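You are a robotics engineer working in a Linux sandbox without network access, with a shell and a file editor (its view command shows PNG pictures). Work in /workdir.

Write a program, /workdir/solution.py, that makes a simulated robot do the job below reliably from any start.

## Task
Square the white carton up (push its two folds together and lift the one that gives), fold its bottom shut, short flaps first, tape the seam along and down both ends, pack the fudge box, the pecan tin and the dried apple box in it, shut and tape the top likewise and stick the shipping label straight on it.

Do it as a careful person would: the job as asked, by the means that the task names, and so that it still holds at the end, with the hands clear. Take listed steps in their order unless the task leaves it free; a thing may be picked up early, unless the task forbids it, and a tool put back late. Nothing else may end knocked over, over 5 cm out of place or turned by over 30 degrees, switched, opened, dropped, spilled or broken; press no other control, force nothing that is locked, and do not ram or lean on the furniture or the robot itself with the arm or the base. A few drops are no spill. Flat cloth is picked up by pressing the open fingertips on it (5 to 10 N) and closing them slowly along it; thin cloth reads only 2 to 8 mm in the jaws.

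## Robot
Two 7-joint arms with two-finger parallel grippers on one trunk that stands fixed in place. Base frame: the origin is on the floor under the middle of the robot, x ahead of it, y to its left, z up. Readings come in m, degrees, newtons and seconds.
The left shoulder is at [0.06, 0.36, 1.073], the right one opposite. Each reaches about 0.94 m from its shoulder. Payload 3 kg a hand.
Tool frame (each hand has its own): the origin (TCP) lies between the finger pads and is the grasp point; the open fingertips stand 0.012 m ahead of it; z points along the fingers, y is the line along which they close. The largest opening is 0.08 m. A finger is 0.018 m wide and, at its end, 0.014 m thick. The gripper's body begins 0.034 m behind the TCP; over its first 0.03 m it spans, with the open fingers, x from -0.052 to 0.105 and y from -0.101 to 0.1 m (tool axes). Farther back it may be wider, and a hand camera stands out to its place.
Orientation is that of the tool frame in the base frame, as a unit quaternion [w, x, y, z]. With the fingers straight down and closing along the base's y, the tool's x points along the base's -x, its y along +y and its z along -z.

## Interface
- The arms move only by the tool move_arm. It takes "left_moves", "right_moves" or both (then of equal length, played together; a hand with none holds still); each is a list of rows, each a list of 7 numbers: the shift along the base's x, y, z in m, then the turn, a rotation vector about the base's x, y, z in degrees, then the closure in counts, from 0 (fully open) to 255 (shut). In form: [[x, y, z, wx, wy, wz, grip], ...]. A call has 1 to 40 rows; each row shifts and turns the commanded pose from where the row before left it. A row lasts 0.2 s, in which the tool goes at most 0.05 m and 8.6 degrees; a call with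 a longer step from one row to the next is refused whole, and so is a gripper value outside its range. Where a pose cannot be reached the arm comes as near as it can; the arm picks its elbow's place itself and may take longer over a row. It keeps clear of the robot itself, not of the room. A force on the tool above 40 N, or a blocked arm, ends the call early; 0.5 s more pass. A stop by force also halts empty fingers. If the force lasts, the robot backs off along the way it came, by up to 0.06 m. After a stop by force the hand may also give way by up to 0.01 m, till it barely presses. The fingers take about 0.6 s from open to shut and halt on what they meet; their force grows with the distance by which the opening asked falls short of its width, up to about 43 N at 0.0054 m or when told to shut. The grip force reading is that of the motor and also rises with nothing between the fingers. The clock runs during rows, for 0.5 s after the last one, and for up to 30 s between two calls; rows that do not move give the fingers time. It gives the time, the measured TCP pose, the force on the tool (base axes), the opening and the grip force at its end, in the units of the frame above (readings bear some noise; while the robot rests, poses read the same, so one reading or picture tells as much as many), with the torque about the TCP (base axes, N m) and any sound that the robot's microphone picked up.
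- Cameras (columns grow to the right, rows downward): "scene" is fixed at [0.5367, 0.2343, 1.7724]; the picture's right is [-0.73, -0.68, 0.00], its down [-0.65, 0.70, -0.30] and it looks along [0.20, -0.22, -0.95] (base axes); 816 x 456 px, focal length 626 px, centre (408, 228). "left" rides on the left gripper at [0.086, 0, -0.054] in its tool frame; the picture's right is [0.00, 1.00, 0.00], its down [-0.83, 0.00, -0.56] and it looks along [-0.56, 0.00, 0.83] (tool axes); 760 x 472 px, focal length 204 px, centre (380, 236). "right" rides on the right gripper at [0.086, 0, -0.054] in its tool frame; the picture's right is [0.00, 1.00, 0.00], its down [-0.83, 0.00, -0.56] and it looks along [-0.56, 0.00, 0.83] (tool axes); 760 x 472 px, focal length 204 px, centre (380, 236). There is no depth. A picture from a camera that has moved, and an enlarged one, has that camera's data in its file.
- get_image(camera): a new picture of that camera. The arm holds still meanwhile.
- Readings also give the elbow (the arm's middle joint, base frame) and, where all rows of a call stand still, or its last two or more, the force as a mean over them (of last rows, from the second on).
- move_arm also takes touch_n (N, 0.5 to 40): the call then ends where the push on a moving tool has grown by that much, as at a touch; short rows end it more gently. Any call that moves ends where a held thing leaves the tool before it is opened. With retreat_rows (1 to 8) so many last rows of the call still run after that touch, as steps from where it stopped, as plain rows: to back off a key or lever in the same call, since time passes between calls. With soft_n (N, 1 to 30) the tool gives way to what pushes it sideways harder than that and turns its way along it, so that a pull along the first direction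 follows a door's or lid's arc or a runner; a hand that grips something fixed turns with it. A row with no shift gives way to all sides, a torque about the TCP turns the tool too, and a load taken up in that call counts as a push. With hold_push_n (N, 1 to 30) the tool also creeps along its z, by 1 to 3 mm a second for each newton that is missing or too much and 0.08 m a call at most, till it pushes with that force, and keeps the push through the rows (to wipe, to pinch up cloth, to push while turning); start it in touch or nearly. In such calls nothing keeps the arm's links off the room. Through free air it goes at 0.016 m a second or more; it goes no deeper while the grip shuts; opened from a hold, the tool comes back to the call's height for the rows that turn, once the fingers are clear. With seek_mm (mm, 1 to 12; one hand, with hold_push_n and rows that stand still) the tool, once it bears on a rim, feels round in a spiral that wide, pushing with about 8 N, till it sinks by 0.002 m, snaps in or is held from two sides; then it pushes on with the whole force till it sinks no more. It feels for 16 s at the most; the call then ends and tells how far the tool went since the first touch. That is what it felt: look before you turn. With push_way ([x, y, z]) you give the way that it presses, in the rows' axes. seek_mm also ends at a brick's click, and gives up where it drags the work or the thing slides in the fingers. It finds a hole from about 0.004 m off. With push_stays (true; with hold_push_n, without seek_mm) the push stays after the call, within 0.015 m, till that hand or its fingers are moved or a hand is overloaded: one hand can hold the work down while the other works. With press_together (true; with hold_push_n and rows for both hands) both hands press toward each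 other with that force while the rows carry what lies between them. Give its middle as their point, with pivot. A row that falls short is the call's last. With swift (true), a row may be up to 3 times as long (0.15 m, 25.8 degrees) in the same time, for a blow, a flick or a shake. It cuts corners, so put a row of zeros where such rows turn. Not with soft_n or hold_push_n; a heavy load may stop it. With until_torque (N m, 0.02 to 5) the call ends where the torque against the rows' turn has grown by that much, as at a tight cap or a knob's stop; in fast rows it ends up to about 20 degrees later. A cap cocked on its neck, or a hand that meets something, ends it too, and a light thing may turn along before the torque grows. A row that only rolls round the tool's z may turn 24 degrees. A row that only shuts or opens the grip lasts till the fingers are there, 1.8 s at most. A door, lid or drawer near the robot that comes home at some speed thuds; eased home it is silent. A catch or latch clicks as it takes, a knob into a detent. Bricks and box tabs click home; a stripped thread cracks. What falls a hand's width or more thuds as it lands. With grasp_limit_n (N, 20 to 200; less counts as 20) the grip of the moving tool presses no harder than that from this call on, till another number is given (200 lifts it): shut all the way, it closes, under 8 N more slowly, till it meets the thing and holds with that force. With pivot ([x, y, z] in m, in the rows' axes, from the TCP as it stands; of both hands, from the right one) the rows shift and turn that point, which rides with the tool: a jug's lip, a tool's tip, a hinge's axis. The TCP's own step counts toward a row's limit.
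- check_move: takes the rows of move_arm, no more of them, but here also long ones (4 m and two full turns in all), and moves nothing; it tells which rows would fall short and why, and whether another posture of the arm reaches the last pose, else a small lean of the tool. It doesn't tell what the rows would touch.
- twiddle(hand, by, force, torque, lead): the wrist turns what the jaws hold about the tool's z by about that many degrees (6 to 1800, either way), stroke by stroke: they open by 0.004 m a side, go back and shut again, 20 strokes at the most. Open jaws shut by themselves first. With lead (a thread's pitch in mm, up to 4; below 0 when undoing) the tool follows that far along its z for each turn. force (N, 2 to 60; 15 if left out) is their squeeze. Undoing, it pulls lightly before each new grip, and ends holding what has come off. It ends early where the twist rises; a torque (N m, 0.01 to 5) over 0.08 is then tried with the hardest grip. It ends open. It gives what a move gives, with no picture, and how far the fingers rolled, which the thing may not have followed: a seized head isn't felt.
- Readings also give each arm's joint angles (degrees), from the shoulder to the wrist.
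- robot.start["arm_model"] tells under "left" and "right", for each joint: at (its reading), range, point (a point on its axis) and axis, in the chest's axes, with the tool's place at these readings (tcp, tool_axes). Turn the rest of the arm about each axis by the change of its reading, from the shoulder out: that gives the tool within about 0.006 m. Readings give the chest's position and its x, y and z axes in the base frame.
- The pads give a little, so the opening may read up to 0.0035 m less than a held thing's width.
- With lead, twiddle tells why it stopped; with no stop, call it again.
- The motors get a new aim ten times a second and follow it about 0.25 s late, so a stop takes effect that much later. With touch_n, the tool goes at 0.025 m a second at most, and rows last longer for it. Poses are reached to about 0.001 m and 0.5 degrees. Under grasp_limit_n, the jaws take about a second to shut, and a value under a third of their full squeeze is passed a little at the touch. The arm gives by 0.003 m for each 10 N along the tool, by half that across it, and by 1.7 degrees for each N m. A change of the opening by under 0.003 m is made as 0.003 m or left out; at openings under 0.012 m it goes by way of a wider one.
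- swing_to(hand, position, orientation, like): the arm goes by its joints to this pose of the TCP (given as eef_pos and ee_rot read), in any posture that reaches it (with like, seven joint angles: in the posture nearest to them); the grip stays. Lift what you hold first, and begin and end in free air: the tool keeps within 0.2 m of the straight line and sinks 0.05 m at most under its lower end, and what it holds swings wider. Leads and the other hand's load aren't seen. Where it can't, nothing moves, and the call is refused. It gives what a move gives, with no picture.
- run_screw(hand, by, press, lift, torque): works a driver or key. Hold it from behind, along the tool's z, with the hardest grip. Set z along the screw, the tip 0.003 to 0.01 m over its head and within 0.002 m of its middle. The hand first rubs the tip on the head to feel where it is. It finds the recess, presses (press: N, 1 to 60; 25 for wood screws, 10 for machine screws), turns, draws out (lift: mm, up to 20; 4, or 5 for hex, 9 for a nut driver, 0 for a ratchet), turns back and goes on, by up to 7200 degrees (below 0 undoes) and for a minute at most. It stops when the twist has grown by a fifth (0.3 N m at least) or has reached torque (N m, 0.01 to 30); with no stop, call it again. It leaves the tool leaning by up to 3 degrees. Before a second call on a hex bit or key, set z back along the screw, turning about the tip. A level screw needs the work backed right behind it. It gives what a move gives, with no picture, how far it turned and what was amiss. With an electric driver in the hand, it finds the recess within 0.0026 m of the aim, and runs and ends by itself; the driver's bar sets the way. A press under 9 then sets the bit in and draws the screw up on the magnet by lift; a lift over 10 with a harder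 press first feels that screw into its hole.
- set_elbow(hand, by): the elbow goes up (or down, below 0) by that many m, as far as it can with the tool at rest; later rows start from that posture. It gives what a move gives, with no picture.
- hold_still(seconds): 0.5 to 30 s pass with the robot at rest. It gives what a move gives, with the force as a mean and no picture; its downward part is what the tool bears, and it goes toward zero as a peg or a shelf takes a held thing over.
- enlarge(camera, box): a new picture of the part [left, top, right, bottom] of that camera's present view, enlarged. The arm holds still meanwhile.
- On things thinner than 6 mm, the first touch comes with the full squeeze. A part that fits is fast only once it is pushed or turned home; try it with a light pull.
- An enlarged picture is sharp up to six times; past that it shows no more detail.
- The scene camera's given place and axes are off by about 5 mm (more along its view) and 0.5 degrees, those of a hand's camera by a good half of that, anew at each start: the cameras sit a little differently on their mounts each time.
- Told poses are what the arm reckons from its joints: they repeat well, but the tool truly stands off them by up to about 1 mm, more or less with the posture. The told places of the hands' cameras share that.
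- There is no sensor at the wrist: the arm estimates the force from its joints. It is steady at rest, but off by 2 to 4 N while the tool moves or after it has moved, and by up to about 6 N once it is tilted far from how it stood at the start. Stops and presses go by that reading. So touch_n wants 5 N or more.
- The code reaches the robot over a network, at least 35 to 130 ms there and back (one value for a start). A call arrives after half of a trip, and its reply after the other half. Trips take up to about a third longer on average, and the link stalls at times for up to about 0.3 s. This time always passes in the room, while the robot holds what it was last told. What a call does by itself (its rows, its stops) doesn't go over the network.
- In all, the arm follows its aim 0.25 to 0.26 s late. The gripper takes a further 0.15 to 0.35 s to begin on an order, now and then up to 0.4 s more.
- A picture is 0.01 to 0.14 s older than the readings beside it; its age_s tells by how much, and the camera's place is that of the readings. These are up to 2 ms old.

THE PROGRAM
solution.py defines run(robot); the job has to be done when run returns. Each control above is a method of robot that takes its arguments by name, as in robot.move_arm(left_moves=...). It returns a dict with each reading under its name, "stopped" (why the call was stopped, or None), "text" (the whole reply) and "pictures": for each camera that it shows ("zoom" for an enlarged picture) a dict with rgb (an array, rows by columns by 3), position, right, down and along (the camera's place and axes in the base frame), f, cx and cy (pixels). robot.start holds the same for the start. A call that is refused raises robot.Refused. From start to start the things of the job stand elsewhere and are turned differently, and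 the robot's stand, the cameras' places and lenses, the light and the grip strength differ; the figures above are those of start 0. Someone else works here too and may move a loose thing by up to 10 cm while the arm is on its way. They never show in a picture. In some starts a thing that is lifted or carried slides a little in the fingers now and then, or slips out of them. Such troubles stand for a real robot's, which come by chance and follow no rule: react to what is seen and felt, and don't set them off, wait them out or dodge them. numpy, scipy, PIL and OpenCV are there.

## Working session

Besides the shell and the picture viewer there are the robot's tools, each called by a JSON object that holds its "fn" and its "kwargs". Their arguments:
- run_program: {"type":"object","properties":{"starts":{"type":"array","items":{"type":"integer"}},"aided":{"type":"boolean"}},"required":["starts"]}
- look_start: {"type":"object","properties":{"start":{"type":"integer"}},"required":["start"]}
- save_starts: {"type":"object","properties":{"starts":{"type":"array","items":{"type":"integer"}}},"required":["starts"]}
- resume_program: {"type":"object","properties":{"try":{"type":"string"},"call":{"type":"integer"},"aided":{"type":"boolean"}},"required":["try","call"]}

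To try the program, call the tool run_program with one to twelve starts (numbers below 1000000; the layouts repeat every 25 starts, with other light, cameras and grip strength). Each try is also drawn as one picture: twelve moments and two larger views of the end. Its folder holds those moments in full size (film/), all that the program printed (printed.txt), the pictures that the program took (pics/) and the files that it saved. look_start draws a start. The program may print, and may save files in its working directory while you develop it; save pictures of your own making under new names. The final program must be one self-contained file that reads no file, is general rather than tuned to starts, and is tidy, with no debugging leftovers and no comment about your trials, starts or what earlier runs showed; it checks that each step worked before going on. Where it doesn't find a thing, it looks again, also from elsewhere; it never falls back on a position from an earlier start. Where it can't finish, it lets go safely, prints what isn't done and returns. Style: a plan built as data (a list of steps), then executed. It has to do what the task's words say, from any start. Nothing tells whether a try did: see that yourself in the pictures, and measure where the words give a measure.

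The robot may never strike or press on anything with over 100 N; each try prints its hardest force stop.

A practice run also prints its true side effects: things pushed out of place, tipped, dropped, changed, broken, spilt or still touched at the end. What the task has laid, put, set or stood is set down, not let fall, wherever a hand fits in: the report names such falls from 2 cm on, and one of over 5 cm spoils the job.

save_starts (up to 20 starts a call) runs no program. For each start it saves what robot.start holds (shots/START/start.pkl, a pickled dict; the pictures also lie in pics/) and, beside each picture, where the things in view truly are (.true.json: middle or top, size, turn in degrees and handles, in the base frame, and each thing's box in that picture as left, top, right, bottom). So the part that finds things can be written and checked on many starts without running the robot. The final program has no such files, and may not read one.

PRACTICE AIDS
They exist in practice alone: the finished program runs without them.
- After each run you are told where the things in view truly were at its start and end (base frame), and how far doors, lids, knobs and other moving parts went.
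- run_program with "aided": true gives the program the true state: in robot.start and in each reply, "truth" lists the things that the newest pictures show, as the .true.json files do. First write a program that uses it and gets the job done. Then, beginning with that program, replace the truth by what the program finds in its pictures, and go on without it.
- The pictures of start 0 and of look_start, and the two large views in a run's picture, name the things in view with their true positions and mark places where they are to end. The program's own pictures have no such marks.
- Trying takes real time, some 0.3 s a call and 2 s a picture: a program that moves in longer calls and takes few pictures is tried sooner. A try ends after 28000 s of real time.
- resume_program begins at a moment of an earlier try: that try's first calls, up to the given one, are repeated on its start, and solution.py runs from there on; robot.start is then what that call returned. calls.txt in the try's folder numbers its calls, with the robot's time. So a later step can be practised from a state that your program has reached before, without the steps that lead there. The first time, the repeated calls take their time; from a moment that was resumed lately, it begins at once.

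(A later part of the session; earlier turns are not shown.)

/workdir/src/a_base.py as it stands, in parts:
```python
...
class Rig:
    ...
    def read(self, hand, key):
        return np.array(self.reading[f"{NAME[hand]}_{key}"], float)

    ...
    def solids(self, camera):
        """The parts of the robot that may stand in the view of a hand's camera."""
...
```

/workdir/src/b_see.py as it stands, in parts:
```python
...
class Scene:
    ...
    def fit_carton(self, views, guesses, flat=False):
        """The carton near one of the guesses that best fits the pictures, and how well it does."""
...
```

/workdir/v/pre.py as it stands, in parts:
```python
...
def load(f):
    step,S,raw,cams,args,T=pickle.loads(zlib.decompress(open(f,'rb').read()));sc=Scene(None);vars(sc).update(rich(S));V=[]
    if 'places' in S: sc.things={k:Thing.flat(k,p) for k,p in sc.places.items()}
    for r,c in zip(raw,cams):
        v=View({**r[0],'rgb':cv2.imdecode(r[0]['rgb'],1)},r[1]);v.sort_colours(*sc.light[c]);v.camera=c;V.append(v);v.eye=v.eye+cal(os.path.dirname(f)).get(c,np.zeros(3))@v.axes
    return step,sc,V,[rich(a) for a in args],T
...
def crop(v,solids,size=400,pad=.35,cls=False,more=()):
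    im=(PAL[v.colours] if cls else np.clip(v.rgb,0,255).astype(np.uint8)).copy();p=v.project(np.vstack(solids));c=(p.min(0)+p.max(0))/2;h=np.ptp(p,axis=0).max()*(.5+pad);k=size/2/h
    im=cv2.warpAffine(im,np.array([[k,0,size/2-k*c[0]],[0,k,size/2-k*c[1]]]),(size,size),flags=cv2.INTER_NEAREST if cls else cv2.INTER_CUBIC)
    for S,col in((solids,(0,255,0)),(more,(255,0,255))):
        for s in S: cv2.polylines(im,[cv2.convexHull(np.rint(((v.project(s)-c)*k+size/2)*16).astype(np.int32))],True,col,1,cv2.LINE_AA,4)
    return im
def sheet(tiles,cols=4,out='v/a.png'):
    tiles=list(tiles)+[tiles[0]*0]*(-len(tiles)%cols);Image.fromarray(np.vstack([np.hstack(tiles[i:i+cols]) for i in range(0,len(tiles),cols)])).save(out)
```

```bash
cd /workdir && sed -n 272,305p src/d_job.py; cat dev/truth.py; cat v/seekall.py; cat v/pre.py; cat v/fake.py; cat brief.sh last.sh; nproc; ls runs | tail -12
```

```text
            raise Trouble("the carton has not stayed square")

    def stand_up(self):
        """Take the lying carton by its upper flap and stand it at the station, mouth up."""
        rig, carton = self.rig, self.scene.carton
        rim, place = carton.rim, carton.place
        ready = place.pose(lifting(rim, 0, 0.05))
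        path = [place.toward(self.station, angle / 90).pose(lifting(rim, angle, 0, 0.004 + 0.004 * sin(2 * angle)))
                for angle in sweep(0, 90, 5)]
        rig.limber(LEFT, BASE, [ready.backed(0.05).moved(0.08 * Z), ready.backed(0.05), *path])
        self.travel(BASE, {LEFT: ready.backed(0.05)}, 0.24, direct=True)
        rig.move(BASE, {LEFT: [ready]}, 0.02)
        rig.grip([LEFT], 0, grasp_limit_n=200)
        self.check_pinched(LEFT)
        rig.move(BASE, {LEFT: path}, 0.02, 6)
        rig.grip([LEFT], 0.03)
        rig.move(BASE, {LEFT: [rig.aim[LEFT].backed(0.06)]})
        if self.observe(carton.at(self.station, lying=False)).lying:
            raise Trouble("the carton does not stand")

    def lay_down(self):
        """Clasp the carton between both hands and lay it on its side, its open end toward the robot."""
        rig, carton = self.rig, self.scene.carton
        place = carton.place
        rig.fly(place, both(lambda side: [clasping(side, 0, -0.03, 0.05), clasping(side, 0, -0.012)]))
        rig.move(place, both(lambda side: [clasping(side, 0, 0.007)]), 0.004)
        rig.move(place, both(lambda side: [clasping(side, angle, 0.007, 0.008) for angle in sweep(0, 90, 6)]), 0.012, 6.1)
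        rig.move(place, both(lambda side: [clasping(side, 90, 0.007, 0.001), clasping(side, 90, -0.003, 0.001)]), 0.004)
        rig.move(place, both(lambda side: [clasping(side, 90, -0.02), clasping(side, 90, -0.03, 0.1)]), 0.03)
        lying = Carton(*place.shifted(0, 0), 180 - carton.shear, 0, 0, 0, 0, ON_BOTTOM, True)
        if not self.observe(lying).lying:
            raise Trouble("the carton has not turned over")

    def spin(self):
def true_places(T):
    o={}
    for n,t in T.items():
        if n in GOODS: o[n]=Place(*t['centre'][:2],t['yaw']+90*(n==APPLE))
        if n=='blue tape gun': o[GUN]=Place(*t['handles'][0][:2],t['yaw']).shifted(.123,.0256)
        if n=='label feeder': o[FEEDER]=Place(*t['centre'][:2],t['yaw']+90).shifted(-.0255,0)
    return o
def true_carton(T,g):
    c=lambda n:T.get('white carton '+n)
    if not(c('left wall') and c('right wall') and c('back wall')):
        if g.shear in(2,178) and c('inside'):
            P=Place(*c('inside')['top'][:2],c('inside')['yaw']+90).shifted(.044,-.075)
            return g.at(P._replace(yaw=wrap(P.yaw+90)-90))
        return None
    L,R,B=[np.array(c(n+' wall')['centre'])-TABLE_TOP for n in('left','right','back')];C=(L+R)/2;ax=np.array(c('left wall')['axis'])
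    yaw=math.degrees(math.atan2(-(L-R)[0],(L-R)[1]));yaw=g.yaw+wrap(yaw-g.yaw,180);P=Place(C[0],C[1],yaw);lying=abs(ax[2])<.7
    d=P.local(B)-P.local(C);k=d[2] if lying else d[0];shear=math.degrees(math.atan2(abs(k),-d[1]*np.sign(k)))
    now=c('left wall')['now'];shear=now if abs(now-shear)<abs(180-now-shear) else 180-now
    f=dict(near=g.near,far=g.far,left=g.left,right=g.right)
    for n,t in T.items():
        if 'flap' not in n: continue
        p=P.local(np.array(t['pivot'])-TABLE_TOP)-P.local(C)
        if lying: p=vec(p[2],p[1],-p[0])
        if p[2]<0: continue
        f[('left' if p[1]>0 else 'right') if abs(p[1])>.09 else ('far' if p[0]>0 else 'near')]=t['now']
    if lying and g.rim==ON_BOTTOM: P=P.shifted(-.0357,0)
    return g.at(P,shear=shear,lying=bool(lying),**f)
exec(open('v/pre.py').read())
cv2.setNumThreads(1);E={}
for f in sorted(glob.glob(os.environ.get('G','runs/05[2-5]*')+'/see_*.pk')):
    if f.endswith(('carton.pk','flat.pk')): continue
    step,sc,V,a,T=load(f);name=a[0];P=true_places(T).get(name)
    if P is None: continue
    if step==0: sc.things={k:Thing.flat(k,p) for k,p in true_places(T).items() if list(KINDS).index(k)<list(KINDS).index(name)}|{k:v for k,v in sc.things.items() if k==GUN}
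    ok=sc.seek(name,V,fallen=bool(os.environ.get('FALLEN')) and name!=FEEDER)
    if not ok: print(f,'MISSED');continue
    p=sc.things[name];e=np.r_[(np.array(p[:2])-P[:2])*1000,wrap(p.yaw-P.yaw,KINDS[name].period)]
    if (abs(e)>(5,5,4)).any() or p.stance or abs(p.lift)>.005 or max(abs(p.roll),abs(p.pitch))>6: print(f,I(e),np.round(p[3:7],3))
    if abs(e).max()<15: E.setdefault((name,step>0),[]).append(e)
for k,e in sorted(E.items()): e=np.array(e);print(k,len(e),e.mean(0).round(1),np.sqrt((e**2).mean(0)).round(1))
import glob,pickle,time,zlib,os
exec(compile(''.join(open(f).read() for f in sorted(glob.glob('src/*.py'))),'sol','exec'))
exec(open('dev/truth.py').read())
from PIL import Image
np.set_printoptions(precision=3,suppress=True,linewidth=170)
def I(v): return '['+' '.join(f'{x:.0f}' for x in v)+']'
L=pickle.load(open('dev/layouts.pkl','rb'))
class R_:
    def __init__(s,S): s.start=S
rig=Rig(R_(L[0][4]))
def rich(x):
    if isinstance(x,tuple) and x and isinstance(x[0],str) and x[0][0]=='@': return globals()[x[0][1:]](*x[1])
    if isinstance(x,dict): return {k:rich(v) for k,v in x.items()}
    return x
CAL={}
def cal(d):
    if d not in CAL:
        CAL[d]={}
        if 54<=int(d[5:8])<=55 and not os.environ.get('NOCAL'):
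            V=load(d+'/see_003_flat.pk')[2];S,rows=pickle.load(open(d+'/rows.pkl','rb'));r=Rig(R_(S));r.reading=rows[0][3]
            CAL[d]={v.camera:v.axes@r.pose(v.camera).R@v.mount_error(r.pose(v.camera)) for v in V}
    return CAL[d]
def load(f):
    step,S,raw,cams,args,T=pickle.loads(zlib.decompress(open(f,'rb').read()));sc=Scene(None);vars(sc).update(rich(S));V=[]
    if 'places' in S: sc.things={k:Thing.flat(k,p) for k,p in sc.places.items()}
    for r,c in zip(raw,cams):
        v=View({**r[0],'rgb':cv2.imdecode(r[0]['rgb'],1)},r[1]);v.sort_colours(*sc.light[c]);v.camera=c;V.append(v);v.eye=v.eye+cal(os.path.dirname(f)).get(c,np.zeros(3))@v.axes
    return step,sc,V,[rich(a) for a in args],T
PAL=np.array([(255,255,255),(150,40,40),(160,60,220),(60,120,255),(0,200,0),(240,220,0),(255,130,0),(110,130,160),(40,40,40),(0,90,90)],np.uint8)
def crop(v,solids,size=400,pad=.35,cls=False,more=()):
    im=(PAL[v.colours] if cls else np.clip(v.rgb,0,255).astype(np.uint8)).copy();p=v.project(np.vstack(solids));c=(p.min(0)+p.max(0))/2;h=np.ptp(p,axis=0).max()*(.5+pad);k=size/2/h
    im=cv2.warpAffine(im,np.array([[k,0,size/2-k*c[0]],[0,k,size/2-k*c[1]]]),(size,size),flags=cv2.INTER_NEAREST if cls else cv2.INTER_CUBIC)
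    for S,col in((solids,(0,255,0)),(more,(255,0,255))):
        for s in S: cv2.polylines(im,[cv2.convexHull(np.rint(((v.project(s)-c)*k+size/2)*16).astype(np.int32))],True,col,1,cv2.LINE_AA,4)
    return im
def sheet(tiles,cols=4,out='v/a.png'):
    tiles=list(tiles)+[tiles[0]*0]*(-len(tiles)%cols);Image.fromarray(np.vstack([np.hstack(tiles[i:i+cols]) for i in range(0,len(tiles),cols)])).save(out)
import glob,pickle,os,time,traceback
exec(compile(''.join(open(f).read() for f in sorted(glob.glob('src/*.py'))),'sol','exec'))
from PIL import Image
np.set_printoptions(precision=3,suppress=True,linewidth=170)
L=pickle.load(open('dev/layouts.pkl','rb'));VERB=os.environ.get('V')
class Fake:
    class Refused(Exception): pass
    def __init__(s,S): s.start=S;s.t=0;s.calls=0;s.pics=0;s.notes={};s.pts=[]
    def bind(s,job):
        s.job=job;s.q={h:job.rig.joints(h) for h in HANDS};s.aim=dict(job.rig.aim)
    def note(s,k,v,extra=''):
        if k not in s.notes or v>s.notes[k][0]: s.notes[k]=(round(float(v),3),extra)
    def reply(s):
        r={'stopped':None}
        for h in HANDS:
            a=s.aim[h];n=NAME[h];r.update({n+'_eef_pos':a.p+TABLE_TOP,n+'_ee_rot':np.roll(Rotation.from_matrix(a.R).as_quat(),1),n+'_gripper_width':a.w,n+'_joint angles':s.q[h],n+'_force':[0,0,0]})
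        return r
    def check(s,chart):
        P={}
        for h in HANDS:
            a=s.aim[h];J=s.job.rig.arms[h].forward(s.q[h])[2];ball=np.vstack([np.eye(3),-np.eye(3)])
            P[h]=np.vstack([hand_points(a),J[5]+ball*.055,(J[5]*.7+J[3]*.3)+ball*.06]);p=P[h]
            pen=(cells(chart,p)-p[:,2])*cells(s.job.scene.table,p)
            if pen.max()>.002 and not(pen[:len(HAND_POINTS)].max()<=.002 and pen[-12:].max()<=.002): s.note('hit'+NAME[h][0],pen.max(),p[pen.argmax()])
            if s.rec: s.pts.append(s.job.station.local(p[p[:,2]<.1]))
        d=np.linalg.norm(P[1][::5,None]-P[-1][::5],axis=2).min()
        if d<.012: s.note('hands',.012-d)
    def move_arm(s,left_moves=None,right_moves=None,**kw):
        s.calls+=1;chart=s.job.scene.heights(but=['carton']+[GUN]*s.gun,margin=0)
        for i in range(len(left_moves or right_moves)):
            for h,rows in((LEFT,left_moves),(RIGHT,right_moves)):
                if not rows: continue
                r=np.array(rows[i]);assert np.linalg.norm(r[:3])<=.05 and np.linalg.norm(r[3:6])<=8.6
                a=s.aim[h];a=s.aim[h]=Pose(a.p+r[:3],Rotation.from_rotvec(r[3:6],degrees=True).as_matrix()@a.R,.08*(1-r[6]/255))
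                q,miss=s.job.rig.arms[h].solve(a,s.q[h],40)
                if abs(q-s.q[h]).max()>35: s.note('jump'+NAME[h][0],abs(q-s.q[h]).max(),q.round())
                s.q[h]=q
                if miss>.002: s.note('miss'+NAME[h][0],miss,(q.round(),round(s.job.rig.arms[h].slack(a),3)))
            s.t+=.2
            if i%2==0: s.check(chart)
        s.check(chart);s.t+=.5;return s.reply()
    def swing_to(s,hand,position,orientation,like):
        h=LEFT if hand=='left' else RIGHT;s.aim[h]=a=Pose(np.array(position)-TABLE_TOP,Rotation.from_quat(np.roll(orientation,-1)).as_matrix(),s.aim[h].w)
        q,miss=s.job.rig.arms[h].solve(a,like,100);s.t+=6
        if VERB: print('    swing',hand,s.q[h].round(),q.round())
        s.q[h]=q
        if miss>.002: s.note('swing',miss,q.round())
        return s.reply()
def look(self,*c): self.rig.robot.pics+=len(c);return []
Scene.look=look;Scene.seek=lambda *a,**k:True
Scene.fit_carton=lambda self,v,g,*a,**k:(g[0],Match(1,0,0))
for n in('check_pinched','check_held','check_taped','check_packed','check_label'): setattr(Job,n,lambda *a,**k:None)
def feel(self,place,poses,d,f): self.rig.move(place,{LEFT:poses[:6]});return 5
Job.feel=feel
if os.path.exists('dev/fake_more.py'): exec(open('dev/fake_more.py').read())
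tiles=[];allp=[]
for s in eval(os.environ.get('S','range(25)')):
    places,carton,table,clutter,S=L[s];f=Fake(S);job=Job(f);f.bind(job);sc=job.scene;t0=time.time()
    sc.places={k:Place(*v) for k,v in places.items()};sc.carton=Carton(*carton);sc.table=table;sc.clutter=clutter;f.rec=0;f.gun=0
    im=np.zeros(GRID.shape,np.uint8);im[table]=(90,30,30);im[clutter]=(120,120,60)
    def draw(col):
        for b in sc.bodies(): m=footprint(b);im[m&(depth(m)<.008)]=col
    draw((150,150,150))
    next(job.lookouts());job.station=job.choose_station()
    print(s,'station',np.array(job.station),'D',round(job.station.distance((.06,-.36)),3))
    for i,st in enumerate(PLAN[1:],1):
        f.notes={};before=dict(sc.places);n=st.action.__name__;f.rec=n in('fold_short_flaps','fold_long_flaps','spin','lay_down','spread_flaps');f.gun=n=='tape_half'
        try: st.action(job,*st.arguments)
        except Exception as e: print('  ',i,n,'EXC',repr(e) if isinstance(e,Trouble) else traceback.format_exc()[-400:]);break
        mv=[k[:5] for k in sc.places if sc.places[k].distance(before[k])>.001]
        if f.notes or(mv and n!='tape_half'): print('  ',i,n,mv or '',str(f.notes or '').replace('array',''))
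        if n=='spin' and i<10: draw((0,255,0))
    if VERB or s==0: print('   time',round(f.t),'calls',f.calls,'pics',f.pics,round(time.time()-t0))
    t=np.ascontiguousarray(im[30:190,70:360][::-1,::-1]);cv2.putText(t,str(s),(3,14),0,.5,(255,255,255));tiles.append(t);allp+=f.pts
tiles+=[tiles[0]*0]*(-len(tiles)%5)
Image.fromarray(np.vstack([np.hstack(tiles[i:i+5]) for i in range(0,len(tiles),5)])).save('v/a.png')
if VERB:
    p=np.vstack(allp)
    for y in np.arange(.28,-.3,-.02): print(f'{y:5.2f}',' '.join((lambda m:f'{p[m,2].min()*1000:3.0f}' if m.any() else '  .')((abs(p[:,0]-x)<=.01)&(abs(p[:,1]-y)<=.01)) for x in np.arange(-.22,.22,.02)))
#!/bin/bash
# brief.sh [run]: troubles only
n=${1:-$(ls runs | tail -1 | cut -d_ -f1)}
for d in $(ls -d runs/${n}_* | sort -V); do echo "== $d $(tail -1 $d/log.txt)"; awk '/^[0-9]+ /{h=$0;next} /^(end|Not done)/{next} /^    (see|carton)/&&!/BAD|MISS/{next} {if(h)print h;h="";print}' $d/log.txt | cut -c1-${W:-210}; done; date +%T
#!/bin/bash
# last.sh cols npics nruns
ds=$(ls -d runs/* | sort -t/ -k2 -n | tail -${3:-1}); fs=""
for d in $ds; do echo "== $d $(date +%T)"; cat $d/log.txt; fs="$fs $(ls $d/pics/*zoom*.png 2>/dev/null | tail -${2:-12})"; done
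[ -n "${fs// /}" ] && python3 mont.py v/a.png ${1:-3} $fs; true
2
053_start37
054_start0
054_start10
054_start16
054_start20
054_start23
054_start8
055_start1
055_start12
055_start3
055_start5
056_start5
```

```bash
cd /workdir && sed -i 's/KINDS\[name\].period/p.period/' v/seekall.py && (time python3 - < v/seekall.py) 2>&1 | tail -30 & 
cd /workdir && sleep 1; (time FALLEN=1 python3 - < v/seekall.py) > v/fallen.txt 2>&1; wait; tail -50 v/fallen.txt
```

```text
runs/053_start1/see_003_pecan.pk [1 -5 0] [0. 0. 0. 0.]
runs/055_start5/see_003_tape.pk [5 -1 -0] [0. 0. 0. 0.]
('dried apple box', False) 12 [ 0.1 -1.1  0. ] [1.4 2.  0.8]
('dried apple box', True) 3 [ 0.6 -0.1  0.2] [1.1 0.8 0.2]
('fudge box', False) 14 [ 0.7 -0.8  0.1] [1.5 1.3 0.9]
('fudge box', True) 5 [ 0.1 -0.2  0. ] [0.4 0.7 0.3]
('label feeder', False) 10 [-0.7 -0.4 -0.1] [1.7 1.4 0.6]
('pecan tin', False) 12 [ 1.5 -1.2  0. ] [2.  2.3 0. ]
('pecan tin', True) 7 [-0.5  1.   0. ] [0.8 1.3 0. ]
('tape gun', False) 8 [2.2 2.  0.2] [3.  3.  0.7]
('tape gun', True) 20 [0.2 0.2 0.5] [1.  1.6 0.6]

real	0m34.653s
user	0m33.838s
sys	0m0.567s
runs/052_start1/see_004_fudge.pk [-0 -0 0] [0.017 7.    0.    0.   ]
runs/052_start3/see_004_tape.pk [-0 4 1] [ 0.011  9.625 -1.75   0.   ]
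runs/052_start37/see_004_fudge.pk [2 2 -1] [0.011 1.75  0.    0.   ]
runs/053_start1/see_003_dried.pk [-3 -2 1] [ 0.006 -3.5    0.     0.   ]
runs/053_start1/see_003_fudge.pk [0 0 0] [0.021 5.25  0.    0.   ]
runs/053_start1/see_218_fudge.pk [-0 3 -0] [ 0.006  5.25  -0.875  0.   ]
runs/053_start1/see_232_pecan.pk [-2 4 0] [0.004 5.25  8.75  0.   ]
runs/053_start37/see_003_fudge.pk [2 2 0] [ 0.016 -2.625  0.     0.   ]
runs/054_start0/see_003_fudge.pk [3 2 1] [ 0.012 -6.125  0.     0.   ]
runs/054_start10/see_003_dried.pk [4 2 -0] [0.008 0.    0.    0.   ]
runs/054_start10/see_003_fudge.pk [4 -1 0] [ 0.01 12.25  0.    0.  ]
runs/054_start10/see_007_tape.pk [3 5 2] [ 0.002  8.75  -1.75   0.   ]
runs/054_start16/see_003_tape.pk [-0 -1 -1] [ 0.01  5.25 -5.25  0.  ]
runs/054_start20/see_003_pecan.pk [-2 -4 0] [ 0.019  4.375 -5.25   0.   ]
runs/054_start20/see_003_tape.pk [2 -4 -2] [ 0.012  8.75  -5.25   0.   ]
runs/054_start20/see_007_fudge.pk [3 0 0] [ 0.005 -7.875  1.75   0.   ]
runs/054_start23/see_003_fudge.pk [-0 2 -2] [ 0.007 14.875  0.     0.   ]
runs/054_start23/see_003_pecan.pk [0 1 0] [ 0.005 -2.625  7.     0.   ]
runs/054_start8/see_007_pecan.pk [-3 -1 0] [ 0.005  0.    16.625  0.   ]
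runs/055_start1/see_003_dried.pk [-0 -0 1] [ 0.006 -2.625  0.     0.   ]
runs/055_start1/see_003_fudge.pk [2 -1 2] [ 0.015 -8.75   3.5    0.   ]
runs/055_start12/see_003_fudge.pk [1 -0 0] [0.011 0.    0.    0.   ]
runs/055_start12/see_133_tape.pk [0 -2 -0] [ 0.006 -1.75  -4.375  0.   ]
runs/055_start3/see_003_dried.pk [2 -1 -0] [ 0.015 -3.5    7.     0.   ]
runs/055_start3/see_003_fudge.pk [2 0 -1] [0.009 7.    0.    0.   ]
runs/055_start3/see_003_tape.pk [3 4 2] [0.011 8.75  0.    0.   ]
runs/055_start5/see_003_fudge.pk [1 1 -1] [ 0.005  8.75  -0.875  0.   ]
runs/055_start5/see_003_tape.pk [3 -3 -1] [ 0.008 -5.25   0.     0.   ]
('dried apple box', False) 12 [ 0.3 -0.1  0.3] [1.7 1.2 0.8]
('dried apple box', True) 3 [ 0.4 -0.5  0. ] [0.9 0.6 0.1]
('fudge box', False) 14 [ 0.9  0.4 -0.1] [1.7 1.3 0.8]
('fudge box', True) 5 [ 1.2 -0.  -0. ] [1.5 1.7 0.3]
('label feeder', False) 10 [-0.7 -0.4 -0.1] [1.7 1.4 0.6]
('pecan tin', False) 12 [ 0.7 -0.8  0. ] [1.9 2.3 0. ]
('pecan tin', True) 7 [-1.6  1.   0. ] [1.8 2.  0. ]
('tape gun', False) 8 [1.6 1.2 0.3] [2.4 3.3 1.4]
('tape gun', True) 20 [0.7 0.5 0.8] [1.4 2.3 1. ]

real	0m55.058s
user	0m53.594s
sys	0m0.590s
```

```bash
cd /workdir && cat dev/extra.py; cat dev/sub.py; ls dev v; cat dev/fake_more.py 2>/dev/null; cat runs/053_start1/log.txt | grep -E '^[0-9]+ |end|TROU'
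```

```text
def tc(job,tag,hand=RIGHT):
    spy=job.rig.robot;spy.get_image(camera='left');t=true_carton(spy.T,job.scene.carton);job.scene.carton=t
    print(tag,np.array(t[:3]),np.round(t[3:8],1),'hand',I((t.place.local(job.rig.pose(hand).p)-Z*t.rim)*1000),'F',I(job.rig.force(hand)));return t
def exp(job,*a):
    rig=job.rig;c=job.scene.carton;rim=c.rim
    for k,(roll,w) in enumerate(((0,.018),(20,.018),(0,.018),(-20,.018),(0,.03))):
        place=tc(job,f'trial {k} roll {roll}').place.shifted(.003*(k==0),0)
        rig.fly(place,{RIGHT:[holding(rim,.1,OPEN,.04),holding(rim,.07,OPEN)]})
        rig.move(place,{RIGHT:[holding(rim,.03,OPEN),holding(rim,.012,.05)]},.005)
        place=tc(job,'  mid').place
        def h(z,r):
            p=holding(rim,z,w);tip=vec(0,-.085,rim+z)
            return p.moved(-tip).turned(rot(Y,r)).moved(tip)
        rig.move(place,{RIGHT:[h(.01,roll)]},.004)
        o=[]
        for z in sweep(.006,-.008,.002):
            rig.move(place,{RIGHT:[h(z,roll*np.clip(z/.004+.5,0,1))]},.003);o.append(f'{z*1000:.0f}:{(z+rig.give(RIGHT)[2])*1000:.1f}/{rig.force(RIGHT)[2]:.0f}')
            if rig.force(RIGHT)[2]>33: break
        print('  ',*o);tc(job,'  end')
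        rig.move(place,{RIGHT:[holding(rim,.012,.05),holding(rim,.03,OPEN),holding(rim,.08,OPEN)]},.008)
PLAN[6]=PLAN[6]._replace(action=exp)
def sub(f,a,b):
    f='src/'+{'a':'a_base','b':'b_see','c':'c_poses','d':'d_job','e':'e_run'}[f]+'.py' if len(f)==1 else f
    s=open(f).read();assert s.count(a)==1,(f,a,s.count(a));open(f,'w').write(s.replace(a,b))
def redef(f,name,new,indent='    '):
    import re
    f='src/'+{'a':'a_base','b':'b_see','c':'c_poses','d':'d_job','e':'e_run'}[f]+'.py'
    s=open(f).read();m=re.search(r'^'+indent+'def '+name+r'\(.*?\n(?=\n*(?:'+indent+r'\S|\S|\Z))',s,re.S|re.M);assert m,name
    open(f,'w').write(s[:m.start()]+new.strip('\n')+'\n'+s[m.end():])
dev:
e1.py
e2.py
extra.py
hook.py
layouts.pkl
lib.py
src_053
src_055
st.py
sub.py
truth.py

v:
a.png
arm.py
col.py
fake.py
fallen.txt
fitall.py
geo.py
h.py
k1.py
k2.py
m0.png
m12.png
m18.png
m20.png
m6.png
mklay.py
out.txt
pre.py
rep.py
seekall.py
show.py
t1.py
t2.py
0 find the things @0 0s
1 make room @5 3s
2 square the carton up @6 3s
3 stand it bottom up @31 58s
4 fold the bottom's short flaps @41 74s
5 fold the bottom's long flaps @54 98s
6 tape one half of the bottom @72 125s
7 turn the carton round @120 216s
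8 tape the other half of the bottom @132 239s
9 lay the carton on its side @180 324s
10 stand it on its bottom @189 340s
11 spread the top flaps @199 356s
12 pack the fudge box @216 385s
13 pack the pecan tin @230 417s
14 pack the dried apple box @243 440s
15 fold the top's short flaps @258 472s
16 fold the top's long flaps @270 496s
17 tape one half of the top @288 528s
18 turn the carton round again @334 616s
19 tape the other half of the top @346 642s
   TROUBLE 355 ding = self.robot.swing_to(hand=NAME[hand], position=(pose.p + TABLE_TOP).tolist(),
end @356 660s
```

```bash
cd /workdir && cat > v/t1.py <<'E'
exec(open('v/pre.py').read())
T_=[]
for f in ['runs/053_start1/see_120_carton.pk','runs/053_start1/see_180_carton.pk','runs/053_start1/see_334_carton.pk']:
    g=glob.glob(f) or glob.glob(f.replace('120','119').replace('180','179').replace('334','333'))
    step,sc,V,a,T=load(g[0]);c=sc.fit_carton(V,a)[0]
    for v in V: T_+=[crop(v,c.solids(),350,.1),crop(v,c.solids(),350,.1,cls=True)]
sheet(T_,4)
E
python3 - < v/t1.py
```

```text
(no output)
```

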